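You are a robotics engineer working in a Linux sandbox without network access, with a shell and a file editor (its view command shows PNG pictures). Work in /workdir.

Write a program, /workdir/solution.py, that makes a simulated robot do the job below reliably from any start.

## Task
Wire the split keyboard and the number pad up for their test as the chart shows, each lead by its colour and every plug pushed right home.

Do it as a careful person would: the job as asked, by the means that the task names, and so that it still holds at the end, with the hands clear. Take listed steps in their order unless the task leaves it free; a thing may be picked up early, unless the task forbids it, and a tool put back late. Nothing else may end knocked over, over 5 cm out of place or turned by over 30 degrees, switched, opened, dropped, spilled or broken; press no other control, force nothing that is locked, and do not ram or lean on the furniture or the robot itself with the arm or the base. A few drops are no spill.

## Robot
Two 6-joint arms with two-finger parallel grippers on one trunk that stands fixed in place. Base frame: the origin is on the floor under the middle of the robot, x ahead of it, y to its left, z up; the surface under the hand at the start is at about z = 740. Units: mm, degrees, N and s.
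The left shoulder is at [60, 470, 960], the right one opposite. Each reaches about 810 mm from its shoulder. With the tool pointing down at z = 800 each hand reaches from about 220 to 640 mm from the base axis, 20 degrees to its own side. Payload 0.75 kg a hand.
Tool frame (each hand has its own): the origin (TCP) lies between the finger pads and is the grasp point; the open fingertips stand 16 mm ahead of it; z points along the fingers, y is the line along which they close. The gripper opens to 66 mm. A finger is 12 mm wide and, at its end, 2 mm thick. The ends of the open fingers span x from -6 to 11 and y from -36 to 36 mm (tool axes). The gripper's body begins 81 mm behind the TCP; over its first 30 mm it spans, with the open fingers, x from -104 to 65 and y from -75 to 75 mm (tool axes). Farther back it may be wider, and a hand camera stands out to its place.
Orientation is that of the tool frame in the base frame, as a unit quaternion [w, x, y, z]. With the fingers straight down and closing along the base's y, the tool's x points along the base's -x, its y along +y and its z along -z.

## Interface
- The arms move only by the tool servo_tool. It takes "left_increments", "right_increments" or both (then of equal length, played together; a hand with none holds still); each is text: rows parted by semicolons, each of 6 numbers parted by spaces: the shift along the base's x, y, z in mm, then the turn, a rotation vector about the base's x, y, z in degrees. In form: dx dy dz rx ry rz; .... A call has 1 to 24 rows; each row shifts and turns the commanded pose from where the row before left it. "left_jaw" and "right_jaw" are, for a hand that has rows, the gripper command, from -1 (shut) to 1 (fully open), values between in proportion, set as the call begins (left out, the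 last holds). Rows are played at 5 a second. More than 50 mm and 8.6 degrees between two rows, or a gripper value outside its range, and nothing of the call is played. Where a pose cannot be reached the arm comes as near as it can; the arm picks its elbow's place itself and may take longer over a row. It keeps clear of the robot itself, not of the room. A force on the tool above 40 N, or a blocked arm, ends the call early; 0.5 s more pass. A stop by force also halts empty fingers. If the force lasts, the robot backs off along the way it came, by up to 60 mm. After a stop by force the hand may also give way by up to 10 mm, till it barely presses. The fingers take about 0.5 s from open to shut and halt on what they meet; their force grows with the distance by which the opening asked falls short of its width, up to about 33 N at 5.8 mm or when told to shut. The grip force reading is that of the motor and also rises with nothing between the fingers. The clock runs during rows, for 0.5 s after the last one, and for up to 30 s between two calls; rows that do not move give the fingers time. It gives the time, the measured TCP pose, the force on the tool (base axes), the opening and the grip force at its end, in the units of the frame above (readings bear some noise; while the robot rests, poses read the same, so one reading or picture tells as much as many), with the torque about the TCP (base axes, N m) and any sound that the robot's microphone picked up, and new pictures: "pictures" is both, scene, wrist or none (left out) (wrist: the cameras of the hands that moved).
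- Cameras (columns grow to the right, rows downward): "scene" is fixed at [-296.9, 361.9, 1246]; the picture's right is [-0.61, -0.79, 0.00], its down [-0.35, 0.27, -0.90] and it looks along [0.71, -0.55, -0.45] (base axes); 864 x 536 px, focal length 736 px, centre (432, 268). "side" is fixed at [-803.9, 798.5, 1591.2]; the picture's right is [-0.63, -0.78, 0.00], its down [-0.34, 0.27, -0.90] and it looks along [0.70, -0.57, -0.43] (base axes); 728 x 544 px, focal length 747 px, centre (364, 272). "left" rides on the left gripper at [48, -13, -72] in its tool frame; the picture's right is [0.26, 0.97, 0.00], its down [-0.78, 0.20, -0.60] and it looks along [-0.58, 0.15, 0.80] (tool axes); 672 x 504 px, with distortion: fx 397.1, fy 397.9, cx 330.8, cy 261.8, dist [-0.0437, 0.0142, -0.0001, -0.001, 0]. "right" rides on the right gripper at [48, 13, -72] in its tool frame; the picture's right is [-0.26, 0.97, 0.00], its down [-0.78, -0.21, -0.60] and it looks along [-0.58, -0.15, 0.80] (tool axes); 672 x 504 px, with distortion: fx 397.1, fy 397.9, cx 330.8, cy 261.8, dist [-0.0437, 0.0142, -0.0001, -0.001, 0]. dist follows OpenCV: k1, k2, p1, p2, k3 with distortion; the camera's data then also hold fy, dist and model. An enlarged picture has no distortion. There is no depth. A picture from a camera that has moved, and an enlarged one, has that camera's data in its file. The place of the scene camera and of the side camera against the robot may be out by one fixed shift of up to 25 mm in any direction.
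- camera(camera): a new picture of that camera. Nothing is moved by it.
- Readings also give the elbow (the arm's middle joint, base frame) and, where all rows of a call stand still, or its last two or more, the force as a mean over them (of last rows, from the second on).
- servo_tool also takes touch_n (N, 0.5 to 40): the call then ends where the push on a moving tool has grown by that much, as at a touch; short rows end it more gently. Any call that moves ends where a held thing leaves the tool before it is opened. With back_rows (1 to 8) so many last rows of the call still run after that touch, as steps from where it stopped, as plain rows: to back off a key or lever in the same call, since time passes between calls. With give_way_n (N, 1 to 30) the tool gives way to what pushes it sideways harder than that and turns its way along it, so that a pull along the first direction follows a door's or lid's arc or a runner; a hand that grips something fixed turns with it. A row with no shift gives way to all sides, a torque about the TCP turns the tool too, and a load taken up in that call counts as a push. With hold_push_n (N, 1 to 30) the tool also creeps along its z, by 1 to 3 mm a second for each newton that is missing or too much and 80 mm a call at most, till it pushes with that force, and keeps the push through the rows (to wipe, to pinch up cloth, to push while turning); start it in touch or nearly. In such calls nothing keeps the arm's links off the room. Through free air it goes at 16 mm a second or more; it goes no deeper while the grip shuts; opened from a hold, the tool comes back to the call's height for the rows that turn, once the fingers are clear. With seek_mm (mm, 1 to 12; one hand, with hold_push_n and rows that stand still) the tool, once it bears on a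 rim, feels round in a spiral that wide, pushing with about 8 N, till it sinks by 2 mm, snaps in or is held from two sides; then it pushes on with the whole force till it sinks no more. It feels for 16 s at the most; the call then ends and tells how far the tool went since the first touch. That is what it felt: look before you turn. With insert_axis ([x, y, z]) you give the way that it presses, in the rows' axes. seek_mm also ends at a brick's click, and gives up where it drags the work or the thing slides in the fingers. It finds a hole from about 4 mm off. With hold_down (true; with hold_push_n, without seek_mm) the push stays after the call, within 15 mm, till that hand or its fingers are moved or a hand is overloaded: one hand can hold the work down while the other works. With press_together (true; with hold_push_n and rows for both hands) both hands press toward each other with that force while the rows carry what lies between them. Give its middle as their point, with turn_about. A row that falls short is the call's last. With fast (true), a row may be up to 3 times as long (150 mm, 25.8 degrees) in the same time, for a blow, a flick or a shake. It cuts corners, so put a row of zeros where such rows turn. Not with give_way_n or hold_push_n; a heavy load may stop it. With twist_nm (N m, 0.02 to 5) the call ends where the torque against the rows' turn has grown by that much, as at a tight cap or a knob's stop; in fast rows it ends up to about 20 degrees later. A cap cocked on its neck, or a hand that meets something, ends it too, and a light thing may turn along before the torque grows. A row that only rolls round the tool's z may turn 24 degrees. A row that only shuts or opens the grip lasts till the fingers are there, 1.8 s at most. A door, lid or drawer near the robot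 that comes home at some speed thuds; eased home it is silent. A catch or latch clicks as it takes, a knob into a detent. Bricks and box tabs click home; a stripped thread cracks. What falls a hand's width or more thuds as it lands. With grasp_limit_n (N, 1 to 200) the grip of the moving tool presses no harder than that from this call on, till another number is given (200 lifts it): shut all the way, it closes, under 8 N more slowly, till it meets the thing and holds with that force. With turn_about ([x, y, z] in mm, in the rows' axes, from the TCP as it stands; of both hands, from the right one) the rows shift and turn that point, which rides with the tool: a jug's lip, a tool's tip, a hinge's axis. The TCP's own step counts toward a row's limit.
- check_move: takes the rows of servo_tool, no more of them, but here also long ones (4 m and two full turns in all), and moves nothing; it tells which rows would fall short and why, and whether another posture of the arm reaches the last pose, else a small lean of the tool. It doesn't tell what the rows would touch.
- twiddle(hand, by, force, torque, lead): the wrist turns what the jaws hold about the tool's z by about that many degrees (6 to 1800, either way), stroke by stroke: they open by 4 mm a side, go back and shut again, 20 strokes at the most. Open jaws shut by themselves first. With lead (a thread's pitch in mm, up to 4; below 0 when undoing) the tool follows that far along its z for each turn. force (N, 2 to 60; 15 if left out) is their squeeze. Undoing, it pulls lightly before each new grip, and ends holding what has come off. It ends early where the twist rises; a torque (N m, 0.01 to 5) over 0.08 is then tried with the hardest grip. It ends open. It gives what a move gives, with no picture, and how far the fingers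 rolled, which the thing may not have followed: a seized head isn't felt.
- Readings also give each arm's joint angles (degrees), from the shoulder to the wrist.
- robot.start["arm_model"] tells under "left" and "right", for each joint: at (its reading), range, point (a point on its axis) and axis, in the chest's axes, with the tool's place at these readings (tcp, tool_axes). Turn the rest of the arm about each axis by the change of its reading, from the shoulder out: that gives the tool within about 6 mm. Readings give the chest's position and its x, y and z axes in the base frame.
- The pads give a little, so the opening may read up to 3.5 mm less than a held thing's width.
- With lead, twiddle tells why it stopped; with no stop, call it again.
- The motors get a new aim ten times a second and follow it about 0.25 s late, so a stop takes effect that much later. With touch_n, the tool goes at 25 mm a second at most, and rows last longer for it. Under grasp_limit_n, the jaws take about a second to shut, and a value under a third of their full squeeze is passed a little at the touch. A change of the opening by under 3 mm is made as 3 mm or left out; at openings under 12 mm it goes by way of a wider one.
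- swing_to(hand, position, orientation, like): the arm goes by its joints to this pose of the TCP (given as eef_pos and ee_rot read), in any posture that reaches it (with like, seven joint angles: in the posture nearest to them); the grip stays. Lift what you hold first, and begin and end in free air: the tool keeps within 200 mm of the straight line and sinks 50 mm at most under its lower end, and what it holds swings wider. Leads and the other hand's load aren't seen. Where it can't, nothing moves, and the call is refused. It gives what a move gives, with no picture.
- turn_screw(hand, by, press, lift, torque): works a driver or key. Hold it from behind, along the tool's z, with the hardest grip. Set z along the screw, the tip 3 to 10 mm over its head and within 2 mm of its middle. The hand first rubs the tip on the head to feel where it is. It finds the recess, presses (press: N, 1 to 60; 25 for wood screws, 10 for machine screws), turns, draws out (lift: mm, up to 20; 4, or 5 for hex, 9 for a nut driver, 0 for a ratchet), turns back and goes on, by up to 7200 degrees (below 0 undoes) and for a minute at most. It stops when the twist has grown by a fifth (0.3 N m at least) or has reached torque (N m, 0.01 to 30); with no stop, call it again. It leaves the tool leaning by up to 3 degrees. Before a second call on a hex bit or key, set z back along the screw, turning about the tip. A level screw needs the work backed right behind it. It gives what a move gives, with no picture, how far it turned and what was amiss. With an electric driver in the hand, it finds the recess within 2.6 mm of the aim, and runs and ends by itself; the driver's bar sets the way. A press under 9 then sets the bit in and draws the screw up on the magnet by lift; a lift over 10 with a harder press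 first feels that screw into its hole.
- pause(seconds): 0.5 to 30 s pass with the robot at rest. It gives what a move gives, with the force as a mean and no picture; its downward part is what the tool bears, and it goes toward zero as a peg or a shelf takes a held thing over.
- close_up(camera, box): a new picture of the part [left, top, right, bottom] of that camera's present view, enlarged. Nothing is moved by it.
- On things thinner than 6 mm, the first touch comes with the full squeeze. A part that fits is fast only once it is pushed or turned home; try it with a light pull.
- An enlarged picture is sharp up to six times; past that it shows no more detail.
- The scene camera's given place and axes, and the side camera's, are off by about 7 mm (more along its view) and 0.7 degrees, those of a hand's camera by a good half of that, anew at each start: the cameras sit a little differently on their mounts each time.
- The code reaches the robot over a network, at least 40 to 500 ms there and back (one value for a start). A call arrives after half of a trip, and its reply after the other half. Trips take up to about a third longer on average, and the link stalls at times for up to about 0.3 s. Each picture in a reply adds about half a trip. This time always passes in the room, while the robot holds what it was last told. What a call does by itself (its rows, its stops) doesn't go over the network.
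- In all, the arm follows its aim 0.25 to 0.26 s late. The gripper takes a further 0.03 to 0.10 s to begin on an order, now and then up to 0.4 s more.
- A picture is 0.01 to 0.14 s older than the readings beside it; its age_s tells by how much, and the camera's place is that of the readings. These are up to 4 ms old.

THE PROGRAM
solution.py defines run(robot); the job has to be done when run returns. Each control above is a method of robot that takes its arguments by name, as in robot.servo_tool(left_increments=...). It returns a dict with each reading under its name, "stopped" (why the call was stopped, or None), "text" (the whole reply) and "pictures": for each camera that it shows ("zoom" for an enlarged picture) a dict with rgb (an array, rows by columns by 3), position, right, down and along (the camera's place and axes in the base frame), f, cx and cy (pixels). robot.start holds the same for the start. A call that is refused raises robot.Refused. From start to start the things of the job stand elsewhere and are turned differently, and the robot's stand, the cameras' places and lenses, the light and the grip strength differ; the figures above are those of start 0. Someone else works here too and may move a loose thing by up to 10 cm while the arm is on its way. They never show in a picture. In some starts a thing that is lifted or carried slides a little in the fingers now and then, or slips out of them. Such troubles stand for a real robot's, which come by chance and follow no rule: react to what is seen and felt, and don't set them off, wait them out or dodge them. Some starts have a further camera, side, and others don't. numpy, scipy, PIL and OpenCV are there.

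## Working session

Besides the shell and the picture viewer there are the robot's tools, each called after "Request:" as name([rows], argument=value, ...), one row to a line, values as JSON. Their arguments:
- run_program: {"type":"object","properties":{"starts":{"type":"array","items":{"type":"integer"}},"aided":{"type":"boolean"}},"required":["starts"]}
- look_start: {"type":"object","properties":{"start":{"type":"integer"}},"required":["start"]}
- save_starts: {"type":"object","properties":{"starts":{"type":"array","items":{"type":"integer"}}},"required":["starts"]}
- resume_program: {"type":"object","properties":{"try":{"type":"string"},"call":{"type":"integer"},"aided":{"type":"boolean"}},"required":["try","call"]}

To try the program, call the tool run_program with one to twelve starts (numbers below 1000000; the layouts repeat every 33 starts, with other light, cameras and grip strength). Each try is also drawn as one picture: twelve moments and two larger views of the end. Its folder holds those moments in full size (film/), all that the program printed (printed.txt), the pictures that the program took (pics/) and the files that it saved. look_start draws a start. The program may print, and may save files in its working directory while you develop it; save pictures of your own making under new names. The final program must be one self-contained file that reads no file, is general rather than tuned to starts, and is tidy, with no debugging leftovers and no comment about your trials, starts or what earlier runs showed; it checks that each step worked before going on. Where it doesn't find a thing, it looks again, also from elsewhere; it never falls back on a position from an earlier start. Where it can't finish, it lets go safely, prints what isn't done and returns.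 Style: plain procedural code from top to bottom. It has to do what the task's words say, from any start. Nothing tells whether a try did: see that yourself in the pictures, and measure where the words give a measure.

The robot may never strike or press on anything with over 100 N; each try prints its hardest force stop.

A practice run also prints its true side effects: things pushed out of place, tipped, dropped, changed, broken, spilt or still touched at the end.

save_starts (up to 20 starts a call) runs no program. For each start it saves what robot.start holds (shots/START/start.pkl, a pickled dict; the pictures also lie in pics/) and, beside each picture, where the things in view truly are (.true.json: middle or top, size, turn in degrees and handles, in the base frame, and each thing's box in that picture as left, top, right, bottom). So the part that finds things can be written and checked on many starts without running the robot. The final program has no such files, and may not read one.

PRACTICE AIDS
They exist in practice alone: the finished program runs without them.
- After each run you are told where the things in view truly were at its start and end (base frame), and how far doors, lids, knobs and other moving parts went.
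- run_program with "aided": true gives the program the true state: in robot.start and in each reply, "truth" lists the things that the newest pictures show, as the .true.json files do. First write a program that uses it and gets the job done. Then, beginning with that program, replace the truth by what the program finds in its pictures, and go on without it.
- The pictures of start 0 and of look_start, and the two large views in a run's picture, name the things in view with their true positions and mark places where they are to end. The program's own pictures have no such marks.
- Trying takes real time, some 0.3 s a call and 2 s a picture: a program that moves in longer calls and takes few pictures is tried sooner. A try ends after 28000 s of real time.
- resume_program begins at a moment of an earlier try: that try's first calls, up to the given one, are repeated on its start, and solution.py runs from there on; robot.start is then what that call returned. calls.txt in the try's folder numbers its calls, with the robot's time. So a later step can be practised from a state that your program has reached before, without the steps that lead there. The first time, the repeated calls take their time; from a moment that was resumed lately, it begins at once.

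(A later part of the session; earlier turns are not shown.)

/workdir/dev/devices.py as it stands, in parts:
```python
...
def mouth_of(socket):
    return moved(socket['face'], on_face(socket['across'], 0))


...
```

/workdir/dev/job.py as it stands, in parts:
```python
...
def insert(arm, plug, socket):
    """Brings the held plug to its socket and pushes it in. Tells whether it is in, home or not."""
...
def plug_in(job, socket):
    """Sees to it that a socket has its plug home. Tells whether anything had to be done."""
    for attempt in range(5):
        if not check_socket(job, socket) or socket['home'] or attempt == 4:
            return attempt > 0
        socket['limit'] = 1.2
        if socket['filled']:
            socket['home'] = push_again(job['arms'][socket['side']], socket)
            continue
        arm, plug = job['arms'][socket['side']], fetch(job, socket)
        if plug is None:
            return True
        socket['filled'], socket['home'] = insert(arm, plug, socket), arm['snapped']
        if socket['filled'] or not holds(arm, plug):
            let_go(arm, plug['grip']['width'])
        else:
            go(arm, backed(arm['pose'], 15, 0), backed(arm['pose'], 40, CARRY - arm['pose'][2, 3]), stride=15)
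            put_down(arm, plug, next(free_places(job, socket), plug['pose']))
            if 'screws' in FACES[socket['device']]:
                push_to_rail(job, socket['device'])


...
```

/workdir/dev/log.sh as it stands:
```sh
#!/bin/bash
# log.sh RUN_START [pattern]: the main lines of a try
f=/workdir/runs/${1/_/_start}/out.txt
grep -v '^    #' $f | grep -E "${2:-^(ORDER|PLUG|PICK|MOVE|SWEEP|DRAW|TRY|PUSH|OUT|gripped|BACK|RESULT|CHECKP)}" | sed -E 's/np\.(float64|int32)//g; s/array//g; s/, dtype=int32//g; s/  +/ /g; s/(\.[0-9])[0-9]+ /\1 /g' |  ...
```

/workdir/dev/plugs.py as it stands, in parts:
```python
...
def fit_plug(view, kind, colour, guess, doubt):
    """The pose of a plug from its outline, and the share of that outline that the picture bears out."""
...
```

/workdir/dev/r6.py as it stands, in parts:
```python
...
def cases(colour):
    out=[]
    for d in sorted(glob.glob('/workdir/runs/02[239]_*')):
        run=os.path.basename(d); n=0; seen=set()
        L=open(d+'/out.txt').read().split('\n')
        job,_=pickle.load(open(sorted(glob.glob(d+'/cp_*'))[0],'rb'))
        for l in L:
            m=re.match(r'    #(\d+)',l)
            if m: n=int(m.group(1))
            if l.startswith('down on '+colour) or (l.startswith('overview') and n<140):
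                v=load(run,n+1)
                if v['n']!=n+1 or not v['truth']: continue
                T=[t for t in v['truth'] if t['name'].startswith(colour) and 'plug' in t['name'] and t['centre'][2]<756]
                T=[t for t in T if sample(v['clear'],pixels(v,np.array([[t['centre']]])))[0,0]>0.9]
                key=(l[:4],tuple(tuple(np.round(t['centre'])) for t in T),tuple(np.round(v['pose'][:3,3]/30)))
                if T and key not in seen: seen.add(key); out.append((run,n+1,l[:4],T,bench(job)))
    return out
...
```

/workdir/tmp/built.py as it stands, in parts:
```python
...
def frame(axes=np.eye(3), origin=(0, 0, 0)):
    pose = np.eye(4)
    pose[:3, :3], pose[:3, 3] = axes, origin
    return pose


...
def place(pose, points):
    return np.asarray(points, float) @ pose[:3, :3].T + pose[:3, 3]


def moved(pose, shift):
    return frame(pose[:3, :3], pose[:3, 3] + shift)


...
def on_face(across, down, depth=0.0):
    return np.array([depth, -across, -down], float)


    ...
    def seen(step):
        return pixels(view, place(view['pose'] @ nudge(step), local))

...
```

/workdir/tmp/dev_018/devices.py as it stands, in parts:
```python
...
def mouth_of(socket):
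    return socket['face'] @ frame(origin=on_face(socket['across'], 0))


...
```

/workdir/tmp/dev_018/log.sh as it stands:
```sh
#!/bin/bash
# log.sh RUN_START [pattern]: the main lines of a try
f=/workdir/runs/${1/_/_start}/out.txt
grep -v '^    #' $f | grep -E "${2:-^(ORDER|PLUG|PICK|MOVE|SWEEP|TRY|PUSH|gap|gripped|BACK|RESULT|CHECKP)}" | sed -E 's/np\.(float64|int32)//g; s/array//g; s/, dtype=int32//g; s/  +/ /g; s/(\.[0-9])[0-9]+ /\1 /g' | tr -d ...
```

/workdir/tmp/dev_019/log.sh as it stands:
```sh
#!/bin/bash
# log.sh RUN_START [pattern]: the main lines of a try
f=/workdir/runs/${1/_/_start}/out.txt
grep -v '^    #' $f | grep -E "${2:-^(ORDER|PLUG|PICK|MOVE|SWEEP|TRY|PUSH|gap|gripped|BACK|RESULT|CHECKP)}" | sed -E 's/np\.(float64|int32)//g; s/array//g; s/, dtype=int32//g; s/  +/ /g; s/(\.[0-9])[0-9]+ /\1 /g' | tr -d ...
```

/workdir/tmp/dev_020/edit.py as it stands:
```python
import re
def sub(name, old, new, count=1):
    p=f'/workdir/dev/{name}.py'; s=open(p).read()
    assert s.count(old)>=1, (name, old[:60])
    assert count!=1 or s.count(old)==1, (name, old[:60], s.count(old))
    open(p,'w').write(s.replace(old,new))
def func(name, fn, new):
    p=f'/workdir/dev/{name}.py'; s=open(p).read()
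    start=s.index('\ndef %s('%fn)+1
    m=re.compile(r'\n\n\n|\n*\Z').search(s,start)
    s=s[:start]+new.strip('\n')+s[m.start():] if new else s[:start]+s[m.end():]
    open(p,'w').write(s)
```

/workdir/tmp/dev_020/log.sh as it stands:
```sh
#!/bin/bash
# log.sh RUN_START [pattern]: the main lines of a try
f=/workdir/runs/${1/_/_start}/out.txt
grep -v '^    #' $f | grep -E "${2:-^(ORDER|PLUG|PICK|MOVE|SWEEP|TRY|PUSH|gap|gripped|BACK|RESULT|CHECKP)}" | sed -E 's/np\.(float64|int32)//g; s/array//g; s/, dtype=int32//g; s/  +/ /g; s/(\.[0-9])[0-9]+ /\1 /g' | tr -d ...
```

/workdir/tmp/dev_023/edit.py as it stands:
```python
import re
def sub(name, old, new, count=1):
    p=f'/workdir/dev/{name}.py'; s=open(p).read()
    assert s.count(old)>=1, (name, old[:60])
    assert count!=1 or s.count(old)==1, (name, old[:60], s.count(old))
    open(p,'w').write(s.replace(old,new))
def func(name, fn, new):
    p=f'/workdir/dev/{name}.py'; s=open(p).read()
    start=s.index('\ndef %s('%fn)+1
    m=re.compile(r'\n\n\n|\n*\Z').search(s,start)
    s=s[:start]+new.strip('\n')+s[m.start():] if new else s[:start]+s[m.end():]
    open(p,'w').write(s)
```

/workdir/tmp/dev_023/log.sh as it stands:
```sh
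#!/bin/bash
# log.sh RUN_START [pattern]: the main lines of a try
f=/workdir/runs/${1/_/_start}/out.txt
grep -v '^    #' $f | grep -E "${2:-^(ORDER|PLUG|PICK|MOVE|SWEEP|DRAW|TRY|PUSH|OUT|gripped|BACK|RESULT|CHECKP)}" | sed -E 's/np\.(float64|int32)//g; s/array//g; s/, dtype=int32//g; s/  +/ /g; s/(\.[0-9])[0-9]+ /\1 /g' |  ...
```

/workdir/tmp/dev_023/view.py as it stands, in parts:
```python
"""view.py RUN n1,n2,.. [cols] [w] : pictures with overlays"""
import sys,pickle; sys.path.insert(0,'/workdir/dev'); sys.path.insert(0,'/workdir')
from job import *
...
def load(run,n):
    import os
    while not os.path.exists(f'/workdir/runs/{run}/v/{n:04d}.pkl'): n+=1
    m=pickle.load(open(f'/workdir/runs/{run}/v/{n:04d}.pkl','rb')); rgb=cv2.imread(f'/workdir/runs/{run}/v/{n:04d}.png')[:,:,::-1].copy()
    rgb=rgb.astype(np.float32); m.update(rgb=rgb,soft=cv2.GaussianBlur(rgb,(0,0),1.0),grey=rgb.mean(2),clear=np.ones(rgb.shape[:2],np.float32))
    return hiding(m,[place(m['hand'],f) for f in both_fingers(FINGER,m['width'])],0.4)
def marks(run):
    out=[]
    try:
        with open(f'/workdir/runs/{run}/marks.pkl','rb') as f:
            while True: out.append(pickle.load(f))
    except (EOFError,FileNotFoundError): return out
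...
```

View /workdir/tmp/m.png

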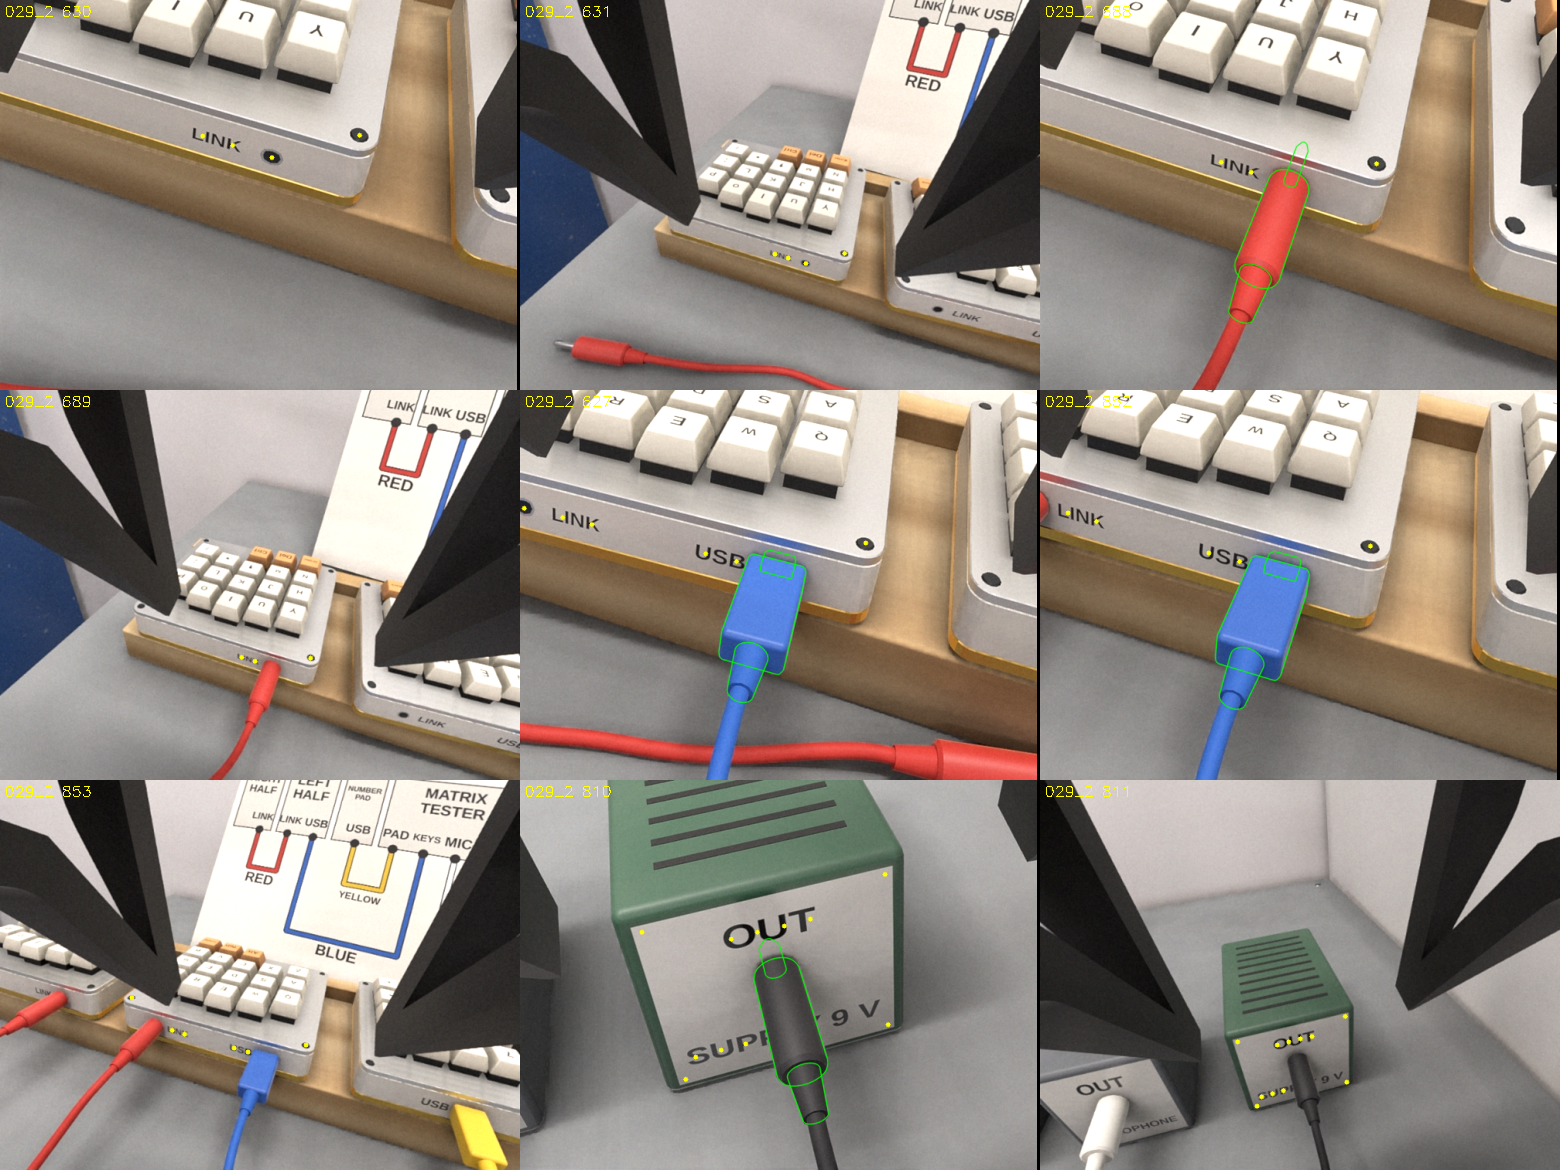

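```bash
cd /workdir; cat > dev/r10.py <<'EOF'
import sys,glob,os; sys.path.insert(0,'/workdir/dev')
from view import *
import collections
res=collections.defaultdict(list)
def variants(view,kind,colour,mouth,pose0):
    eye=place(inverse(mouth),view['pose'][:3,3]); h=BODIES[kind][1]/2
    def cut(p,z):
        s=place(inverse(mouth)@p,(0,0,z)); return (s[2]-z)*(eye[0]-s[0])/(eye[2]-s[2])-s[0]
    p1=fit_plug(view,kind,colour,pose0,np.r_[8,3,8,np.radians([1,3,3])])[0]
    p2=fit_plug(view,kind,colour,pose0,np.r_[8,3,8,np.radians([1,0.5,3])])[0]
    return cut(pose0,0),cut(pose0,h),cut(p1,0),cut(p1,h),cut(p2,h)
for d in sorted(glob.glob('/workdir/runs/02[239]_*')):
    run=os.path.basename(d); face=None; seen=collections.Counter()
    for n,tag,m in marks(run):
        if tag=='face': face=m['pose']; fn=n; cs=m['centres']
        if tag=='plug' and not m.get('hidden') and m['pose'][2,3]>765 and fn==n+1 and m['quality']>0.35:
            loc=place(inverse(face),m['pose'][:3,3]); across=min((-72,-24,24,72,0,35,-35,10),key=lambda a:abs(-a-loc[1]))
            mouth=moved(face,on_face(across,0)); key=(m['kind'],across)
            if abs(loc[1]+across)>2.5 or seen[key]>1: continue
            seen[key]+=1
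            r=variants(load(run,n),m['kind'],m['colour'],mouth,m['pose'])
            res[key].append(r)
            if r[0]>1: print(run,n,key,np.round(r,1))
for k,r in res.items():
    r=np.array(r); print(k,len(r),'med',np.median(r,0).round(1),'p5',np.percentile(r,5,0).round(1),'p95',np.percentile(r,95,0).round(1))
EOF
python dev/r10.py
```

```text
022_start3 674 ('wide usb', -72) [2.5 2.6 2.5 2.6 2.6]
029_start12 722 ('small jack', -35) [1.2 1.1 1.1 1.1 1.1]
029_start12 754 ('small jack', -35) [1.1 1.1 1.1 1.1 1.1]
029_start2 688 ('small jack', 35) [2.  2.1 1.9 2.1 2.1]
029_start2 707 ('small jack', 35) [2.  2.1 1.9 2.1 2.1]
029_start2 852 ('narrow usb', 35) [2.1 2.3 1.2 2.3 2.3]
029_start6 245 ('large jack', 0) [2.8 2.6 2.9 2.6 2.6]
029_start6 265 ('large jack', 0) [2.8 2.6 2.9 2.5 2.5]
('power', 0) 43 med [-1.3 -0.8 -1.6 -0.8 -0.8] p5 [-1.5 -1.  -1.8 -1.  -1. ] p95 [-0.8  0.1 -1.3 -0.5 -0.4]
('large jack', 0) 44 med [-0.4 -0.4 -0.3 -0.5 -0.5] p5 [-0.5 -0.6 -0.4 -0.6 -0.6] p95 [-0.1 -0.3  0.  -0.3 -0.3]
('large jack', 24) 44 med [-0.5 -0.8 -0.4 -0.8 -0.8] p5 [-0.7 -0.9 -0.5 -0.9 -1. ] p95 [-0.3 -0.6 -0.2 -0.7 -0.7]
('wide usb', -72) 43 med [-0.4 -0.4 -0.5 -0.4 -0.3] p5 [-0.7 -0.6 -0.7 -0.6 -0.6] p95 [-0.2 -0.2 -0.3 -0.2 -0.2]
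('narrow usb', 10) 44 med [-0.5 -0.4 -0.7 -0.5 -0.4] p5 [-0.8 -0.5 -0.9 -0.5 -0.5] p95 [-0.3 -0.3 -0.3 -0.3 -0.3]
('narrow usb', 35) 44 med [-0.5 -0.4 -0.6 -0.4 -0.4] p5 [-1.9 -1.8 -1.9 -1.8 -1.8] p95 [0.2 0.3 0.1 0.3 0.3]
('wide usb', -24) 38 med [-0.4 -0.4 -0.5 -0.4 -0.4] p5 [-0.6 -0.5 -0.7 -0.5 -0.5] p95 [-0.3 -0.2 -0.3 -0.2 -0.2]
('small jack', 35) 44 med [-0.8 -0.8 -0.7 -0.8 -0.8] p5 [-2.5 -2.5 -2.4 -2.5 -2.5] p95 [0.1 0.1 0.1 0.  0. ]
('small jack', -35) 44 med [-0.7 -0.7 -0.7 -0.7 -0.7] p5 [-2.7 -2.5 -2.7 -2.5 -2.5] p95 [0.5 0.5 0.5 0.5 0.5]
('power', 72) 44 med [-1.5 -1.2 -1.7 -1.2 -1.2] p5 [-1.8 -1.4 -2.  -1.5 -1.4] p95 [-1.2 -0.7 -1.4 -0.7 -0.7]
```

```bash
cd /workdir; grep -n "def mouth_of" -A1 tmp/dev_0*/devices.py | tail -8; cd dev; PYTHONPATH=. python - <<'EOF'
from edit import *
sub('devices', "return moved(socket['face'], on_face(socket['across'], 0))", "return socket['face'] @ frame(origin=on_face(socket['across'], 0))")
EOF
cd ..; sed -i 's/mouth=moved(face,on_face(across,0))/mouth=face@frame(origin=on_face(across,0))/' dev/r10.py; python dev/r10.py; grep -n "moved(" dev/{faces,plugs,fingers,motion,devices,table,job}.py | grep -i "face" | cut -c1-190
```

```text
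tmp/dev_020/devices.py:119:def mouth_of(socket):
tmp/dev_020/devices.py-120-    return moved(socket['face'], on_face(socket['across'], 0))
--
tmp/dev_022/devices.py:123:def mouth_of(socket):
tmp/dev_022/devices.py-124-    return moved(socket['face'], on_face(socket['across'], 0))
--
tmp/dev_023/devices.py:123:def mouth_of(socket):
tmp/dev_023/devices.py-124-    return moved(socket['face'], on_face(socket['across'], 0))
022_start3 674 ('wide usb', -72) [2.4 2.5 2.4 2.5 2.5]
029_start6 245 ('large jack', 0) [2.8 2.6 2.9 2.6 2.6]
029_start6 265 ('large jack', 0) [2.8 2.6 2.9 2.5 2.5]
('power', 0) 43 med [-1.3 -0.8 -1.6 -0.8 -0.8] p5 [-1.5 -1.  -1.8 -1.  -1. ] p95 [-0.8  0.1 -1.3 -0.5 -0.4]
('large jack', 0) 44 med [-0.4 -0.4 -0.3 -0.5 -0.5] p5 [-0.5 -0.6 -0.4 -0.6 -0.6] p95 [-0.1 -0.3  0.  -0.3 -0.3]
('large jack', 24) 44 med [-0.5 -0.7 -0.4 -0.8 -0.8] p5 [-0.6 -0.9 -0.5 -0.9 -0.9] p95 [-0.3 -0.6 -0.2 -0.6 -0.6]
('wide usb', -72) 43 med [-0.4 -0.3 -0.4 -0.3 -0.3] p5 [-0.5 -0.5 -0.6 -0.5 -0.4] p95 [-0.2 -0.1 -0.2 -0.1 -0.1]
('narrow usb', 10) 44 med [-0.5 -0.4 -0.7 -0.5 -0.4] p5 [-0.8 -0.5 -0.8 -0.5 -0.5] p95 [-0.4 -0.3 -0.4 -0.3 -0.3]
('narrow usb', 35) 44 med [-0.5 -0.4 -0.6 -0.5 -0.4] p5 [-0.7 -0.6 -0.8 -0.6 -0.6] p95 [-0.2  0.  -0.4 -0.   0. ]
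('wide usb', -24) 38 med [-0.4 -0.4 -0.5 -0.4 -0.4] p5 [-0.6 -0.6 -0.7 -0.6 -0.6] p95 [-0.3 -0.3 -0.3 -0.3 -0.3]
('small jack', 35) 44 med [-0.6 -0.6 -0.6 -0.6 -0.6] p5 [-0.8 -0.9 -0.7 -0.9 -0.9] p95 [-0.5 -0.5 -0.5 -0.5 -0.5]
('small jack', -35) 44 med [-0.6 -0.6 -0.6 -0.6 -0.6] p5 [-0.8 -0.7 -0.8 -0.7 -0.7] p95 [-0.5 -0.4 -0.4 -0.4 -0.4]
('power', 72) 44 med [-1.3 -1.  -1.5 -1.  -1. ] p5 [-1.6 -1.3 -1.8 -1.3 -1.3] p95 [-1.1 -0.7 -1.3 -0.6 -0.7]
dev/faces.py:46:def moved(pose, shift):
dev/faces.py:262:    tried = [vote(view, moved(guess, ray * (np.exp(0.07 * step) - 1)) @ frame(turn([roll, 0, 0])), marks, spread[1:])
dev/table.py:387:    above = moved(hand, (-17 * np.tan(np.radians(max(0, tilt - 19))), 0, 17))  # from here the fingers' edges slide down past a face
dev/job.py:68:    socket['face'] = moved(socket['face'], sight / sight[0] * tip[0])
```

```bash
cd /workdir; sed -i "s/socket\['limit'\] = 1.2/socket['limit'] = 0.6/" dev/job.py; for r in 14 17; do echo == $r; grep -nE "stopped|force on the tool|STOP" runs/029_start$r/out.txt | cut -c1-210 | head; done; dev/log.sh 029_17 | head -40 | cut -c1-130;  dev/log.sh 029_14 | head -50 | cut -c1-130
```

```text
== 14
205:    #174 r 7 at [ 453.4  -256.25  762.06] aim [1.6  2.75 1.34] F [-4. -3.  3.] w 0.00  stopped in row 3 (right hand): the force on the tool passed its limit at 47 N (the readings are from after the stop); t
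228:    #194 r 7 at [ 454.23 -265.01  757.79] aim [1.47 2.71 1.21] F [-3. -1.  2.] w 0.00  stopped in row 3 (right hand): the force on the tool passed its limit at 48 N (the readings are from after the stop); t
246:    #207 r 7 at [ 455.32 -277.54  765.02] aim [2.18 2.14 1.68] F [ 3.  1. -3.] w 0.00  stopped in row 5 (right hand): the force on the tool passed its limit at 40 N (the readings are from after the stop); t
279:    #235 r 7 at [ 455.4  -305.93  763.74] aim [1.9  2.03 1.46] F [-0. -0. -2.] w 0.00  stopped in row 5 (right hand): the force on the tool passed its limit at 40 N (the readings are from after the stop); t
== 17
324:    #262 r 2 at [ 432.17 -227.7   775.44] aim [ 3.43 -3.3   0.46] F [-3. -2.  5.] w 24.00  stopped in row 2 (right hand): the force on the tool passed its limit at 40 N (the readings are from after the stop
325:    #263 r 11 at [ 431.52 -226.76  773.15] aim [ 3.38 -3.24  0.45] F [-4. -1.  5.] w 24.00  stopped in row 6 (right hand): the force on the tool passed its limit at 47 N (the readings are from after the sto
331:    #267 r 2 at [ 432.77 -215.79  776.6 ] aim [ 3.73 -3.21  0.6 ] F [-28. -15.  17.] w 11.20  stopped in row 1 (right hand): the force on the tool passed its limit at 54 N (the readings are from after the s
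ORDER [(black, supply, None), (black, tester, None), (white, microphone, None), (white, tester, None), (yellow, tester, None), (ye
CHECKPOINT 180 black supply
OUT None 0
PLUG black power [ 426.9 -568.6 749.12] -84.1 roll -10.3 supply room 37.6 T[459.0, -228.0, 746.0]/-16.0/90 [428.0, -576.0, 746.0]/
MOVE to [ 326.4 -516.4 749.1 0. 0. -84.17] 0
PICK right {39.0, 20.0, 8.0, 0.0, 5.5, 18.5, 0.0, 0.0}
gripped 2.4 True [-32.3 2.2 28.7 -10.7 16.8 2.77]
PLUG black power [ 319.4 -505.9 760.07] -90.7 roll 1.0 supply room 145.1 T[463.0, -224.0, 746.0]/-2.0/90 [323.0, -512.0, 746.0]/-1
PICK right {17.0, 20.0, 0.0, 0.0, 11.9, 24.4, -0.2, 0.9}
gripped 10.4 True [-13.2 1.1 17.1 -0.0 16.3 -0.09]
TRY power supply right 20 home True [9.5 0.6 0.49]
OUT -1.5 1.20
RESULT black supply True
CHECKPOINT 239 black tester
OUT None 0
PLUG black power [ 445.2 -219.7 747.34] 53.0 roll 6.1 tester room 19.3 T[451.0, -227.0, 746.0]/-37.0/90 [456.0, -497.0, 780.0]/-90
MOVE to [ 363.4 -211.3 747.3 0. 0. 53.03] 0
PICK right {24.0, 20.0, 0.0, 0.0, 11.9, 24.9, 0.0, 0.0}
gripped 0.0 False [-5.9 0.4 35.4 -2.5 17.7 0.18]
PLUG black power [ 445.0 -219.5 747.71] 53.2 roll -3.6 tester room 19.5 T[451.0, -227.0, 746.0]/-37.0/90 [456.0, -497.0, 780.0]/-9
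MOVE to [ 363.3 -211.3 747.7 0. 0. 53.28] 0
PICK right {39.0, 20.0, 0.0, 0.0, 5.5, 18.5, 0.0, 0.0}
gripped 1.6 True [-29.9 1.3 29.2 0.5 19.0 -0.11]
PLUG black power [ 359.7 -220.4 747.97] 59.3 roll 7.6 tester room 104.9 T[366.0, -227.0, 746.0]/-30.0/90 [456.0, -497.0, 780.0]/-9
PICK right {17.0, 20.0, 0.0, 0.0, 11.9, 24.9, 0.0, 0.0}
gripped 10.4 True [-11.6 -0.5 17.2 0.7 18.2 0.17]
TRY power tester right 20 home True [10.1 0.5 1.91]
OUT -1.5 1.20
RESULT black tester True
CHECKPOINT 327 white microphone
OUT None 0
PLUG white large jack [ 356.1 -460.0 748.56] -113.9 roll 0.2 microphone room 108.4 T[394.0, -147.0, 747.0]/2.0/90 [354.0, -475.0, 
MOVE to [ 325. -476.5 748.5 0. 0. -90. ] 0
PICK right {39.0, 5.0, 0.0, 0.0, 5.5, 18.5, 0.0, 0.0}
gripped 4.8 True [-33.9 2. 13.9 -0.4 6.0 0.37]
BACK OUT
PLUG white large jack [ 316.4 -462.9 747.47] -107.3 roll -0.1 microphone room 148.1 T[382.0, -151.0, 748.0]/-12.0/90 [315.0, -478.
PICK right {17.0, 20.0, 0.0, 0.0, 14.8, 27.8, 0.0, 0.0}
gripped 13.6 True [-13.9 -0.8 17. 2.1 21.0 0.24]
TRY large jack microphone right 20 home True [30.4 1.0 0.87]
ORDER [(black, tester, None), (black, supply, None), (white, microphone, None), (white, tester, None), (yellow, tester, None), (ye
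CHECKPOINT 132 black tester
OUT None 0
PLUG black power [ 457.5 -237.1 742.92] 82.0 roll -10.3 tester room 8.9 T[462.0, -241.0, 746.0]/-7.0/90 [365.0, -574.0, 746.0]/177
SWEEP right 40 -1 behind 34 room 12.0 length 33.92
PLUG black power [ 457.5 -235.5 743.03] 84.4 roll -9.4 tester room 9.0 T[462.0, -240.0, 746.0]/-6.0/90 [365.0, -574.0, 746.0]/177.
SWEEP right 40 -1 behind 48 room 12.5 length 33.42
PLUG black power [ 456.8 -233.4 746.57] 85.4 roll -11.3 tester room 9.7 T[462.0, -238.0, 746.0]/-5.0/90 [366.0, -573.0, 746.0]/173
SWEEP right 32 -1 behind 62 room 13.3 length 32.64
PLUG black power [ 458.8 -233.6 740.75] 83.0 roll 6.0 tester room 7.7 T[463.0, -238.0, 746.0]/-6.0/90 [365.0, -573.0, 746.0]/173.0
SWEEP right 32 -1 behind 90 room 16.5 length 29.47
PLUG black power [ 444.0 -230.9 746.94] 64.0 roll 5.6 tester room 22.4 T[449.0, -235.0, 746.0]/155.0/90 [354.0, -573.0, 746.0]/-10
MOVE to [ 361.1 -173.2 746.9 0. 0. 64. ] 0
PICK right {17.0, 20.0, -8.0, 0.0, 11.9, 24.9, 0.0, 0.0}
gripped 10.5 True [-9.6 -8.0 18.3 5.9 17.4 -2.43]
PLUG black power [ 351.9 -190.5 746. ] 62.8 roll -2.7 tester room 114.5 T[357.0, -194.0, 746.0]/153.0/90 [355.0, -531.0, 746.0]/9.
PICK right {17.0, 20.0, 0.0, 0.0, 11.9, 23.4, -0.7, 1.9}
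gripped 10.5 True [-13.9 1.4 17.2 -0.7 16.9 -0.21]
TRY power tester right 20 home True [10.5 -0.3 0.37]
OUT -1.7 1.20
RESULT black tester True
CHECKPOINT 296 black supply
OUT None 0
PLUG black power [ 351.7 -527.4 747.76] -63.5 roll -14.0 supply room 114.8 T[456.0, -302.0, 780.0]/91.0/90 [353.0, -530.0, 746.0]/
PICK right {17.0, 20.0, 0.0, 0.0, 11.9, 24.9, 0.0, 0.0}
gripped 10.5 True [-12.3 -0.2 18.8 -1.9 15.0 0.96]
TRY power supply right 20 home True [10.1 0.4 0.67]
OUT -1.4 1.20
RESULT black supply True
CHECKPOINT 336 white microphone
OUT None 0
PLUG white large jack [ 417.3 -414.5 747.04] -87.9 roll -0.5 microphone room 49.1 T[414.0, -95.0, 748.0]/1.0/90 [421.0, -428.0, 74
MOVE to [ 379.9 -375.6 747.0 0. 0. -45. ] 0
PICK right {17.0, 20.0, 8.0, 0.0, 14.8, 27.8, 0.0, 0.0}
gripped 13.7 True [-12.6 2.2 17.0 -7.3 21.8 1.45]
PLUG white large jack [ 377.4 -377.3 750.84] -40.6 roll 0.9 microphone room 89.0 T[409.0, -104.0, 748.0]/13.0/90 [389.0, -387.0, 7
PICK right {17.0, 20.0, 0.0, 0.0, 14.8, 27.8, 0.0, 0.0}
gripped 13.7 True [-12.1 -0.4 13.3 -2.7 20.4 0.42]
OUT None 1.20
PLUG white large jack [ 388.7 -307.1 757.56] -25.9 roll 1.2 microphone room 77.8 T[386.0, -130.0, 748.0]/-176.0/90 [401.0, -315.0,
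PICK right {13.0, 20.0, 0.0, 0.0, 14.8, 24.3, -1.8, 5.9}
gripped 13.7 True [-10.8 0.7 11.8 3.1 25.4 0.51]
OUT None 1.20
PLUG white large jack [ 379.7 -365.4 751.05] -17.6 roll 0.1 microphone room 86.7 T[371.0, -200.0, 748.0]/-177.0/90 [393.0, -372.0,
PICK right {17.0, 20.0, 0.0, 0.0, 14.8, 24.3, 1.8, 6.0}
gripped 13.7 True [-14.3 0.4 14.6 2.1 19.9 0.3 ]
OUT None 1.20
PLUG white large jack [ 326.2 -309.4 750.56] -21.5 roll -0.9 microphone room 140.2 T[367.0, -200.0, 748.0]/-167.0/90 [340.0, -316.
PICK right {17.0, 20.0, 0.0, 0.0, 14.8, 27.8, 0.0, 0.0}
gripped 13.7 True [-14.3 1.0 13.4 -2.2 21.7 1.34]
```

```bash
cd /workdir; sed -n '196,208p;220,230p' runs/029_start14/out.txt | cut -c1-150; sed -n '318,333p' runs/029_start17/out.txt | cut -c1-150; python dev/view.py 029_14:169,189,202,230 029_17:256,258,259,260 4 390
```

```text
down on black [ 468.   -207.    745.93] 55 [(0.51, array([-11, -29], dtype=int32)), (0.4, array([-5,  7], dtype=int32)), (0.38, array([ -5, -45], dtyp
   fit black power [ 457.57 -237.11  742.92] 82.02 roll -10.32 0.77 [0.64, 0.52, 0.32]
PLUG black power [ 457.57 -237.11  742.92] 82.02 roll -10.32 tester room 8.95 T[462.0, -241.0, 746.0]/-7.0/90 [365.0, -574.0, 746.0]/177.0/90
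SWEEP right 40 -1 behind 34 room 12.08 length 33.92
    #169 r 9 at [ 416.86 -236.43  799.83] aim [ 1.81  6.85 -3.31] F [2. 1. 3.] w 44.90  t209/225
   fit black power [ 472.51 -235.9   732.68] 81.23 roll -3.27 0.52 [0.5, 0.32, 0.3, 0.3]
    #171 r 3 at [ 420.63 -255.18  795.7 ] aim [5.84 6.02 3.94] F [ 5.  6. -4.] w 0.00  t211/227
    #172 r 2 at [ 445.44 -255.73  764.55] aim [ 8.75  8.33 -0.3 ] F [-4. -3.  5.] w 0.00  t212/228
    #173 r 6 at [ 454.42 -255.13  762.15] aim [16.07  7.26 -0.75] F [-25. -12.  19.] w 0.00  t214/231
    #174 r 7 at [ 453.4  -256.25  762.06] aim [1.6  2.75 1.34] F [-4. -3.  3.] w 0.00  stopped in row 3 (right hand): the force on the tool passed its
set down [-14.66  -0.47  17.91]
    #175 r 4 at [ 430.24 -250.3   760.81] aim [-0.82  3.47  5.45] F [ 5.  4. -5.] w 0.00  t216/234
    #176 r 4 at [ 433.4  -249.21  852.07] aim [ 5.01  3.32 10.67] F [ 0. -0. -4.] w 0.00  t218/235
   fit black power [ 457.5  -235.57  743.03] 84.42 roll -9.42 0.69 [0.69, 0.5, 0.4]
PLUG black power [ 457.5  -235.57  743.03] 84.42 roll -9.42 tester room 9.02 T[462.0, -240.0, 746.0]/-6.0/90 [365.0, -574.0, 746.0]/177.0/90
SWEEP right 40 -1 behind 48 room 12.58 length 33.42
    #189 r 8 at [ 417.43 -234.5   800.49] aim [-3.46  0.58 -2.54] F [2. 2. 4.] w 44.90  t233/247
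   fit black power [ 474.66 -234.75  730.78] 83.41 roll 1.77 0.50 [0.49, 0.32, 0.29, 0.15]
    #191 r 3 at [ 422.5  -269.21  794.96] aim [-1.24  0.53  3.18] F [ 5.  5. -5.] w 0.00  t234/249
    #192 r 2 at [ 445.9  -267.79  762.65] aim [2.68 1.53 0.23] F [-4. -3.  4.] w 0.00  t236/250
    #193 r 6 at [ 454.43 -265.79  758.98] aim [ 9.75 -0.94  0.79] F [-22.  -9.  15.] w 0.00  t237/252
    #194 r 7 at [ 454.23 -265.01  757.79] aim [1.47 2.71 1.21] F [-3. -1.  2.] w 0.00  stopped in row 3 (right hand): the force on the tool passed its
set down [-13.83   3.55  15.53]
    #195 r 5 at [ 424.87 -270.14  757.35] aim [-1.16  5.01  4.35] F [ 6.  4. -5.] w 0.00  t240/255
PLUG black power [ 445.25 -219.75  747.34] 53.03 roll 6.13 tester room 19.36 T[451.0, -227.0, 746.0]/-37.0/90 [456.0, -497.0, 780.0]/-90.0/90
MOVE to [ 363.42 -211.34  747.34    0.      0.     53.03] 0
PICK right {'behind': 24.0, 'tilt': 20.0, 'lean': 0.0, 'turned': 0.0, 'width': 11.9, 'opening': 24.9, 'aside': 0.0, 'squeeze': 0.0}
    #259 r 16 at [ 425.1  -236.36  794.52] aim [10.06 -1.79 -5.25] F [0. 0. 3.] w 44.80  t300/316
   fit black power [ 445.43 -219.48  744.58] 53.78 roll -3.26 0.75 [0.75, 0.68, 0.67, 0.37]
    #261 r 2 at [ 433.28 -228.8   775.93] aim [19.9   0.86 -4.55] F [-22. -11.  18.] w 23.20  t302/317
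    #262 r 2 at [ 432.17 -227.7   775.44] aim [ 3.43 -3.3   0.46] F [-3. -2.  5.] w 24.00  stopped in row 2 (right hand): the force on the tool passed
    #263 r 11 at [ 431.52 -226.76  773.15] aim [ 3.38 -3.24  0.45] F [-4. -1.  5.] w 24.00  stopped in row 6 (right hand): the force on the tool passe
down [ -3.21   6.88 -16.78  -0.8    0.65   0.07]
    #264 r 2 at [ 431.92 -227.25  772.9 ] aim [15.32  3.58  3.4 ] F [-24. -14.  12.] w 23.20  t306/319
    #265 r 4 at [ 443.3  -222.59  776.36] aim [ 3.94 -1.08 -0.06] F [-8. -5.  4.] w 0.00  t308/319
gripped 0.00 False [-5.94  0.48 35.4  -2.5  17.71  0.18]
    #266 r 2 at [ 444.5  -223.43  775.98] aim [13.68  3.72  0.17] F [-26. -15.  16.] w 0.00  t308/320
    #267 r 2 at [ 432.77 -215.79  776.6 ] aim [ 3.73 -3.21  0.6 ] F [-28. -15.  17.] w 11.20  stopped in row 1 (right hand): the force on the tool pas
    #268 r 6 at [ 446.32 -234.13  847.63] aim [-0.95 -7.17  6.23] F [ 6.  4. -4.] w 4.80  t311/321
    #269 r 16 at [ 416.71 -219.68  878.61] aim [-2.41 -8.05 -4.94] F [1. 0. 3.] w 66.00  t315/323
```

View /workdir/tmp/m.png

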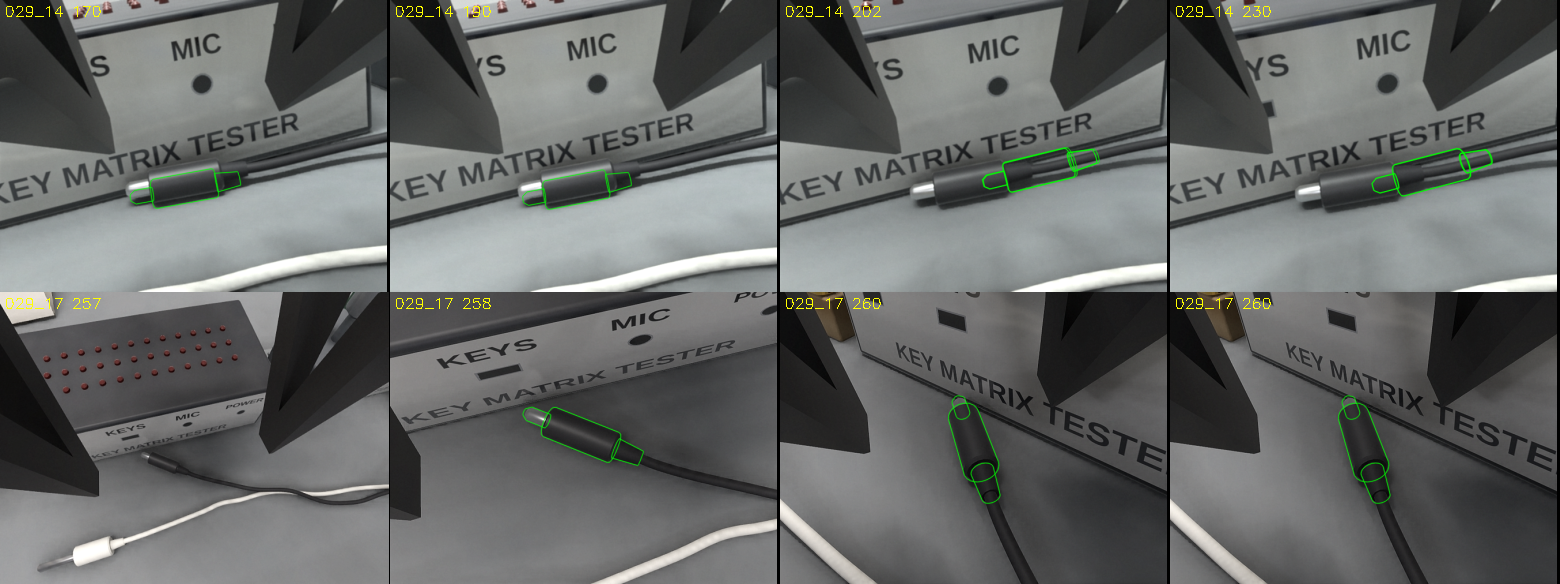

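```bash
cd /workdir; awk '/CHECKPOINT 336/,/RESULT white microphone/' runs/029_start14/out.txt | grep -E '^(held|face|carried|put|PICK|TRY|again|touch)|stopped' | cut -c1-140 | head -40; ls runs/029_start14/v | sed -n 's/.png//p' | awk '$1>355 && $1<480' | tr '\n' ' '; dev/log.sh 029_14 | sed -n '51,200p' | cut -c1-110 | grep -vE '^(OUT|RESULT|gripped)' | head -60
```

```text
again microphone OUT [ 0.    0.21  0.12 -0.01  0.01  0.02] 17 17 
PICK right {'behind': 17.0, 'tilt': 20.0, 'lean': 8.0, 'turned': 0.0, 'width': 14.8, 'opening': 27.8, 'aside': 0.0, 'squeeze': 0.0}
put -1 [2.   0.63 1.59]
PICK right {'behind': 17.0, 'tilt': 20.0, 'lean': 0.0, 'turned': 0.0, 'width': 14.8, 'opening': 27.8, 'aside': 0.0, 'squeeze': 0.0}
held [-13.12  -0.14  13.9    0.27  18.68  -1.03] 0.51
carried [ 0.68 -0.57  0.29]
held [-13.32  -0.12  13.81  -0.01  16.48  -0.2 ] 0.36
put -6 [ 1.16 -0.28 -1.48]
again microphone OUT [-0.29 -0.27 -0.28  0.01 -0.01 -0.01] 17 17 
PICK right {'behind': 13.0, 'tilt': 20.0, 'lean': 0.0, 'turned': 0.0, 'width': 14.8, 'opening': 24.3, 'aside': -1.8, 'squeeze': 5.9}
held [-9.88 -0.17 14.24 -0.57 21.08 -1.1 ] 0.67
carried [0.56 1.75 0.22]
held [-10.2   -0.19  14.32   0.26  19.14  -0.66] 0.34
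put -16 [  1.07  -1.04 -12.8 ]
again microphone OUT [ 0.08  0.13  0.32  0.01 -0.01  0.  ] 17 17 
PICK right {'behind': 17.0, 'tilt': 20.0, 'lean': 0.0, 'turned': 0.0, 'width': 14.8, 'opening': 24.3, 'aside': 1.8, 'squeeze': 6.0}
held [-15.11   0.12  15.75  -0.47  19.29   0.39] 0.40
put -6 [ 0.09  1.14 -3.31]
again microphone OUT [ 0.25  0.18 -0.24 -0.01  0.01 -0.  ] 17 17 
PICK right {'behind': 17.0, 'tilt': 20.0, 'lean': 0.0, 'turned': 0.0, 'width': 14.8, 'opening': 27.8, 'aside': 0.0, 'squeeze': 0.0}
held [-14.32   0.35  14.52   0.23  20.76   0.5 ] 0.55
carried [-0.3   1.65 -0.7 ]
held [-15.53   0.02  15.85  -0.62  19.1    1.41] 0.43
face [ 1.25 -1.03 -0.24 -0.   -0.13 -0.05] 6 6 wwwwwm 0.32 
touch [ 0.49 11.57 -0.71] [ 0.49 -0.23 -0.71] [-1.9  2.7 -4.2]
held [-15.48   0.04  15.64  -0.37  17.9    1.48] 0.40
put -11 [ 0.53 -2.83 -4.43]
again microphone OUT [-1.8   0.91  0.37 -0.01  0.13  0.04] 17 17 
0359 0360 0362 0368 0371 0383 0384 0386 0387 0389 0395 0398 0412 0413 0415 0416 0418 0424 0436 0437 0439 0440 0442 0449 0452 0453 0457 0470 0471 0473 0474 0476 0478 0479 BACK OUT
CHECKPOINT 471 white tester
PLUG white large jack [ 363.7 -220.3 747.29] 114.7 roll -4.8 tester room 102.7 T[365.0, -214.0, 748.0]/-155.0/
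MOVE to [ 398.1 -201. 747.2 0. 0. 20. ] 0
PICK right {9.0, 5.0, 0.0, 0.0, 14.8, 27.8, 0.0, 0.0}
PLUG white large jack [ 386.4 -202.7 747.97] 22.1 roll 0.7 tester room 80.1 T[401.0, -202.0, 747.0]/112.0/90 [
PICK right {17.0, 20.0, 0.0, 0.0, 14.8, 27.8, 0.0, 0.0}
TRY large jack tester right 20 home True [31.2 0.2 0.88]
CHECKPOINT 538 yellow tester
PLUG yellow wide usb [ 331.2 -168.9 741.61] -87.4 roll 0.8 tester room 135.2 T[337.0, -171.0, 745.0]/-178.0/90
PICK right {17.0, 20.0, 0.0, 0.0, 16.0, 29.0, 0.0, 0.0}
TRY wide usb tester right 20 home True [9.5 0.1 0.9 ]
CHECKPOINT 578 yellow number pad
PLUG yellow narrow usb [355.3 115.0 737.83] 88.4 roll -1.7 number pad room 111.1 T[357.0, 116.0, 744.0]/-1.0/9
MOVE to [325.3 68.2 737.8 0. 0. 88.47] 0
PICK right {17.0, 30.0, 0.0, 0.0, 15.0, 28.0, 0.0, 0.0}
PLUG yellow narrow usb [321.1 51.6 740.02] 83.7 roll -0.1 number pad room 145.3 T[330.0, 49.0, 744.0]/-6.0/90
PICK right {17.0, 20.0, 0.0, 0.0, 15.0, 28.0, 0.0, 0.0}
TRY narrow usb number pad right 20 home True [ 7.2 -0.4 0.29]
CHECKPOINT 641 blue tester
MOVE to [280. 307.8 741.6 0. 0. 90. ] 0
PICK left {17.0, 20.0, 8.0, 0.0, 15.0, 28.0, 0.0, 0.0}
PLUG blue wide usb [ 240.8 -183.0 742.22] -97.7 roll -0.0 tester room 225.6 T[246.0, -184.0, 745.0]/172.0/90
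MOVE to [ 349.9 -215.6 742.2 0. 0. -45. ] 0
PICK right {17.0, 30.0, -8.0, 0.0, 16.0, 29.0, 0.0, 0.0}
PLUG blue wide usb [ 340.8 -205.0 739.58] -46.9 roll -1.9 tester room 125.6 T[345.0, -207.0, 745.0]/-137.0/90
PICK right {17.0, 20.0, 0.0, 0.0, 16.0, 29.0, 0.0, 0.0}
TRY wide usb tester right 20 home True [ 9.6 -0.5 0.5 ]
CHECKPOINT 718 blue left half
PLUG blue narrow usb [284.0 206.5 741.94] 95.9 roll -5.4 left half room 182.4 T[286.0, 205.0, 744.0]/6.0/90
PICK left {17.0, 25.0, 0.0, 0.0, 15.0, 28.0, 0.0, 0.0}
TRY narrow usb left half left 25 home True [ 6.8 -0.3 0.33]
CHECKPOINT 763 red right half
PLUG red small jack [426.2 295.7 742.99] 84.8 roll -0.6 right half room 40.2 T[428.0, 300.0, 745.0]/-5.0/90 [4
MOVE to [409.9 304.1 742.9 0. 0. 45. ] 0
PICK left {17.0, 5.0, -8.0, 0.0, 10.9, 23.9, 0.0, 0.0}
PLUG red small jack [399.2 297.6 743.55] 49.6 roll -0.6 right half room 67.3 T[402.0, 301.0, 746.0]/-41.0/90 [
PICK left {17.0, 20.0, 0.0, 0.0, 10.9, 23.9, 0.0, 0.0}
DRAW [395.9 289.4 826.47] [381.7 407.5 827. ] 415.28
TRY small jack right half left 20 home True [14.0 -0.1 0.27]
CHECKPOINT 822 red left half
PLUG red small jack [361.9 129.2 741.75] -77.3 roll -0.4 left half room 104.5 T[459.0, 185.0, 780.0]/-91.0/89 
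PICK left {17.0, 20.0, 0.0, 0.0, 10.9, 23.9, 0.0, 0.0}
TRY small jack left half left 20 home True [14.4 -0.4 0.53]
CHECKPOINT 860 black tester
CHECKPOINT 864 black supply
CHECKPOINT 867 white microphone
PLUG white large jack [ 358.3 -327.3 752.9 ] 18.2 roll 2.9 microphone room 108.1 T[466.0, -254.0, 780.0]/90.0/
PICK right {17.0, 20.0, 0.0, 0.0, 14.8, 20.8, 0.0, 12.0}
PLUG white large jack [ 393.2 -457.4 750.67] 6.8 roll -0.9 microphone room 73.3 T[466.0, -254.0, 780.0]/91.0/9
PICK right {17.0, 20.0, 0.0, 0.0, 14.8, 27.8, 0.0, 0.0}
TRY large jack microphone right 20 home True [30.6 0.3 0.55]
CHECKPOINT 945 white tester
CHECKPOINT 948 yellow tester
CHECKPOINT 951 yellow number pad
CHECKPOINT 954 blue tester
CHECKPOINT 957 blue left half
CHECKPOINT 961 red right half
CHECKPOINT 964 red left half
CHECKPOINT 967 black tester
```

```bash
cd /workdir; python dev/view.py 029_14:395,398,424,449,452,457 3 520; grep -h '^held' runs/02[2-9]_*/out.txt | awk '{print $NF}' | sort -n | awk '{a[NR]=$1} END{print NR, a[int(NR*.01)],a[int(NR*.02)],a[int(NR*.05)],a[int(NR*.1)],a[int(NR*.5)]}'
```

```text
752 0.36 0.41 0.51 0.60 0.81
```

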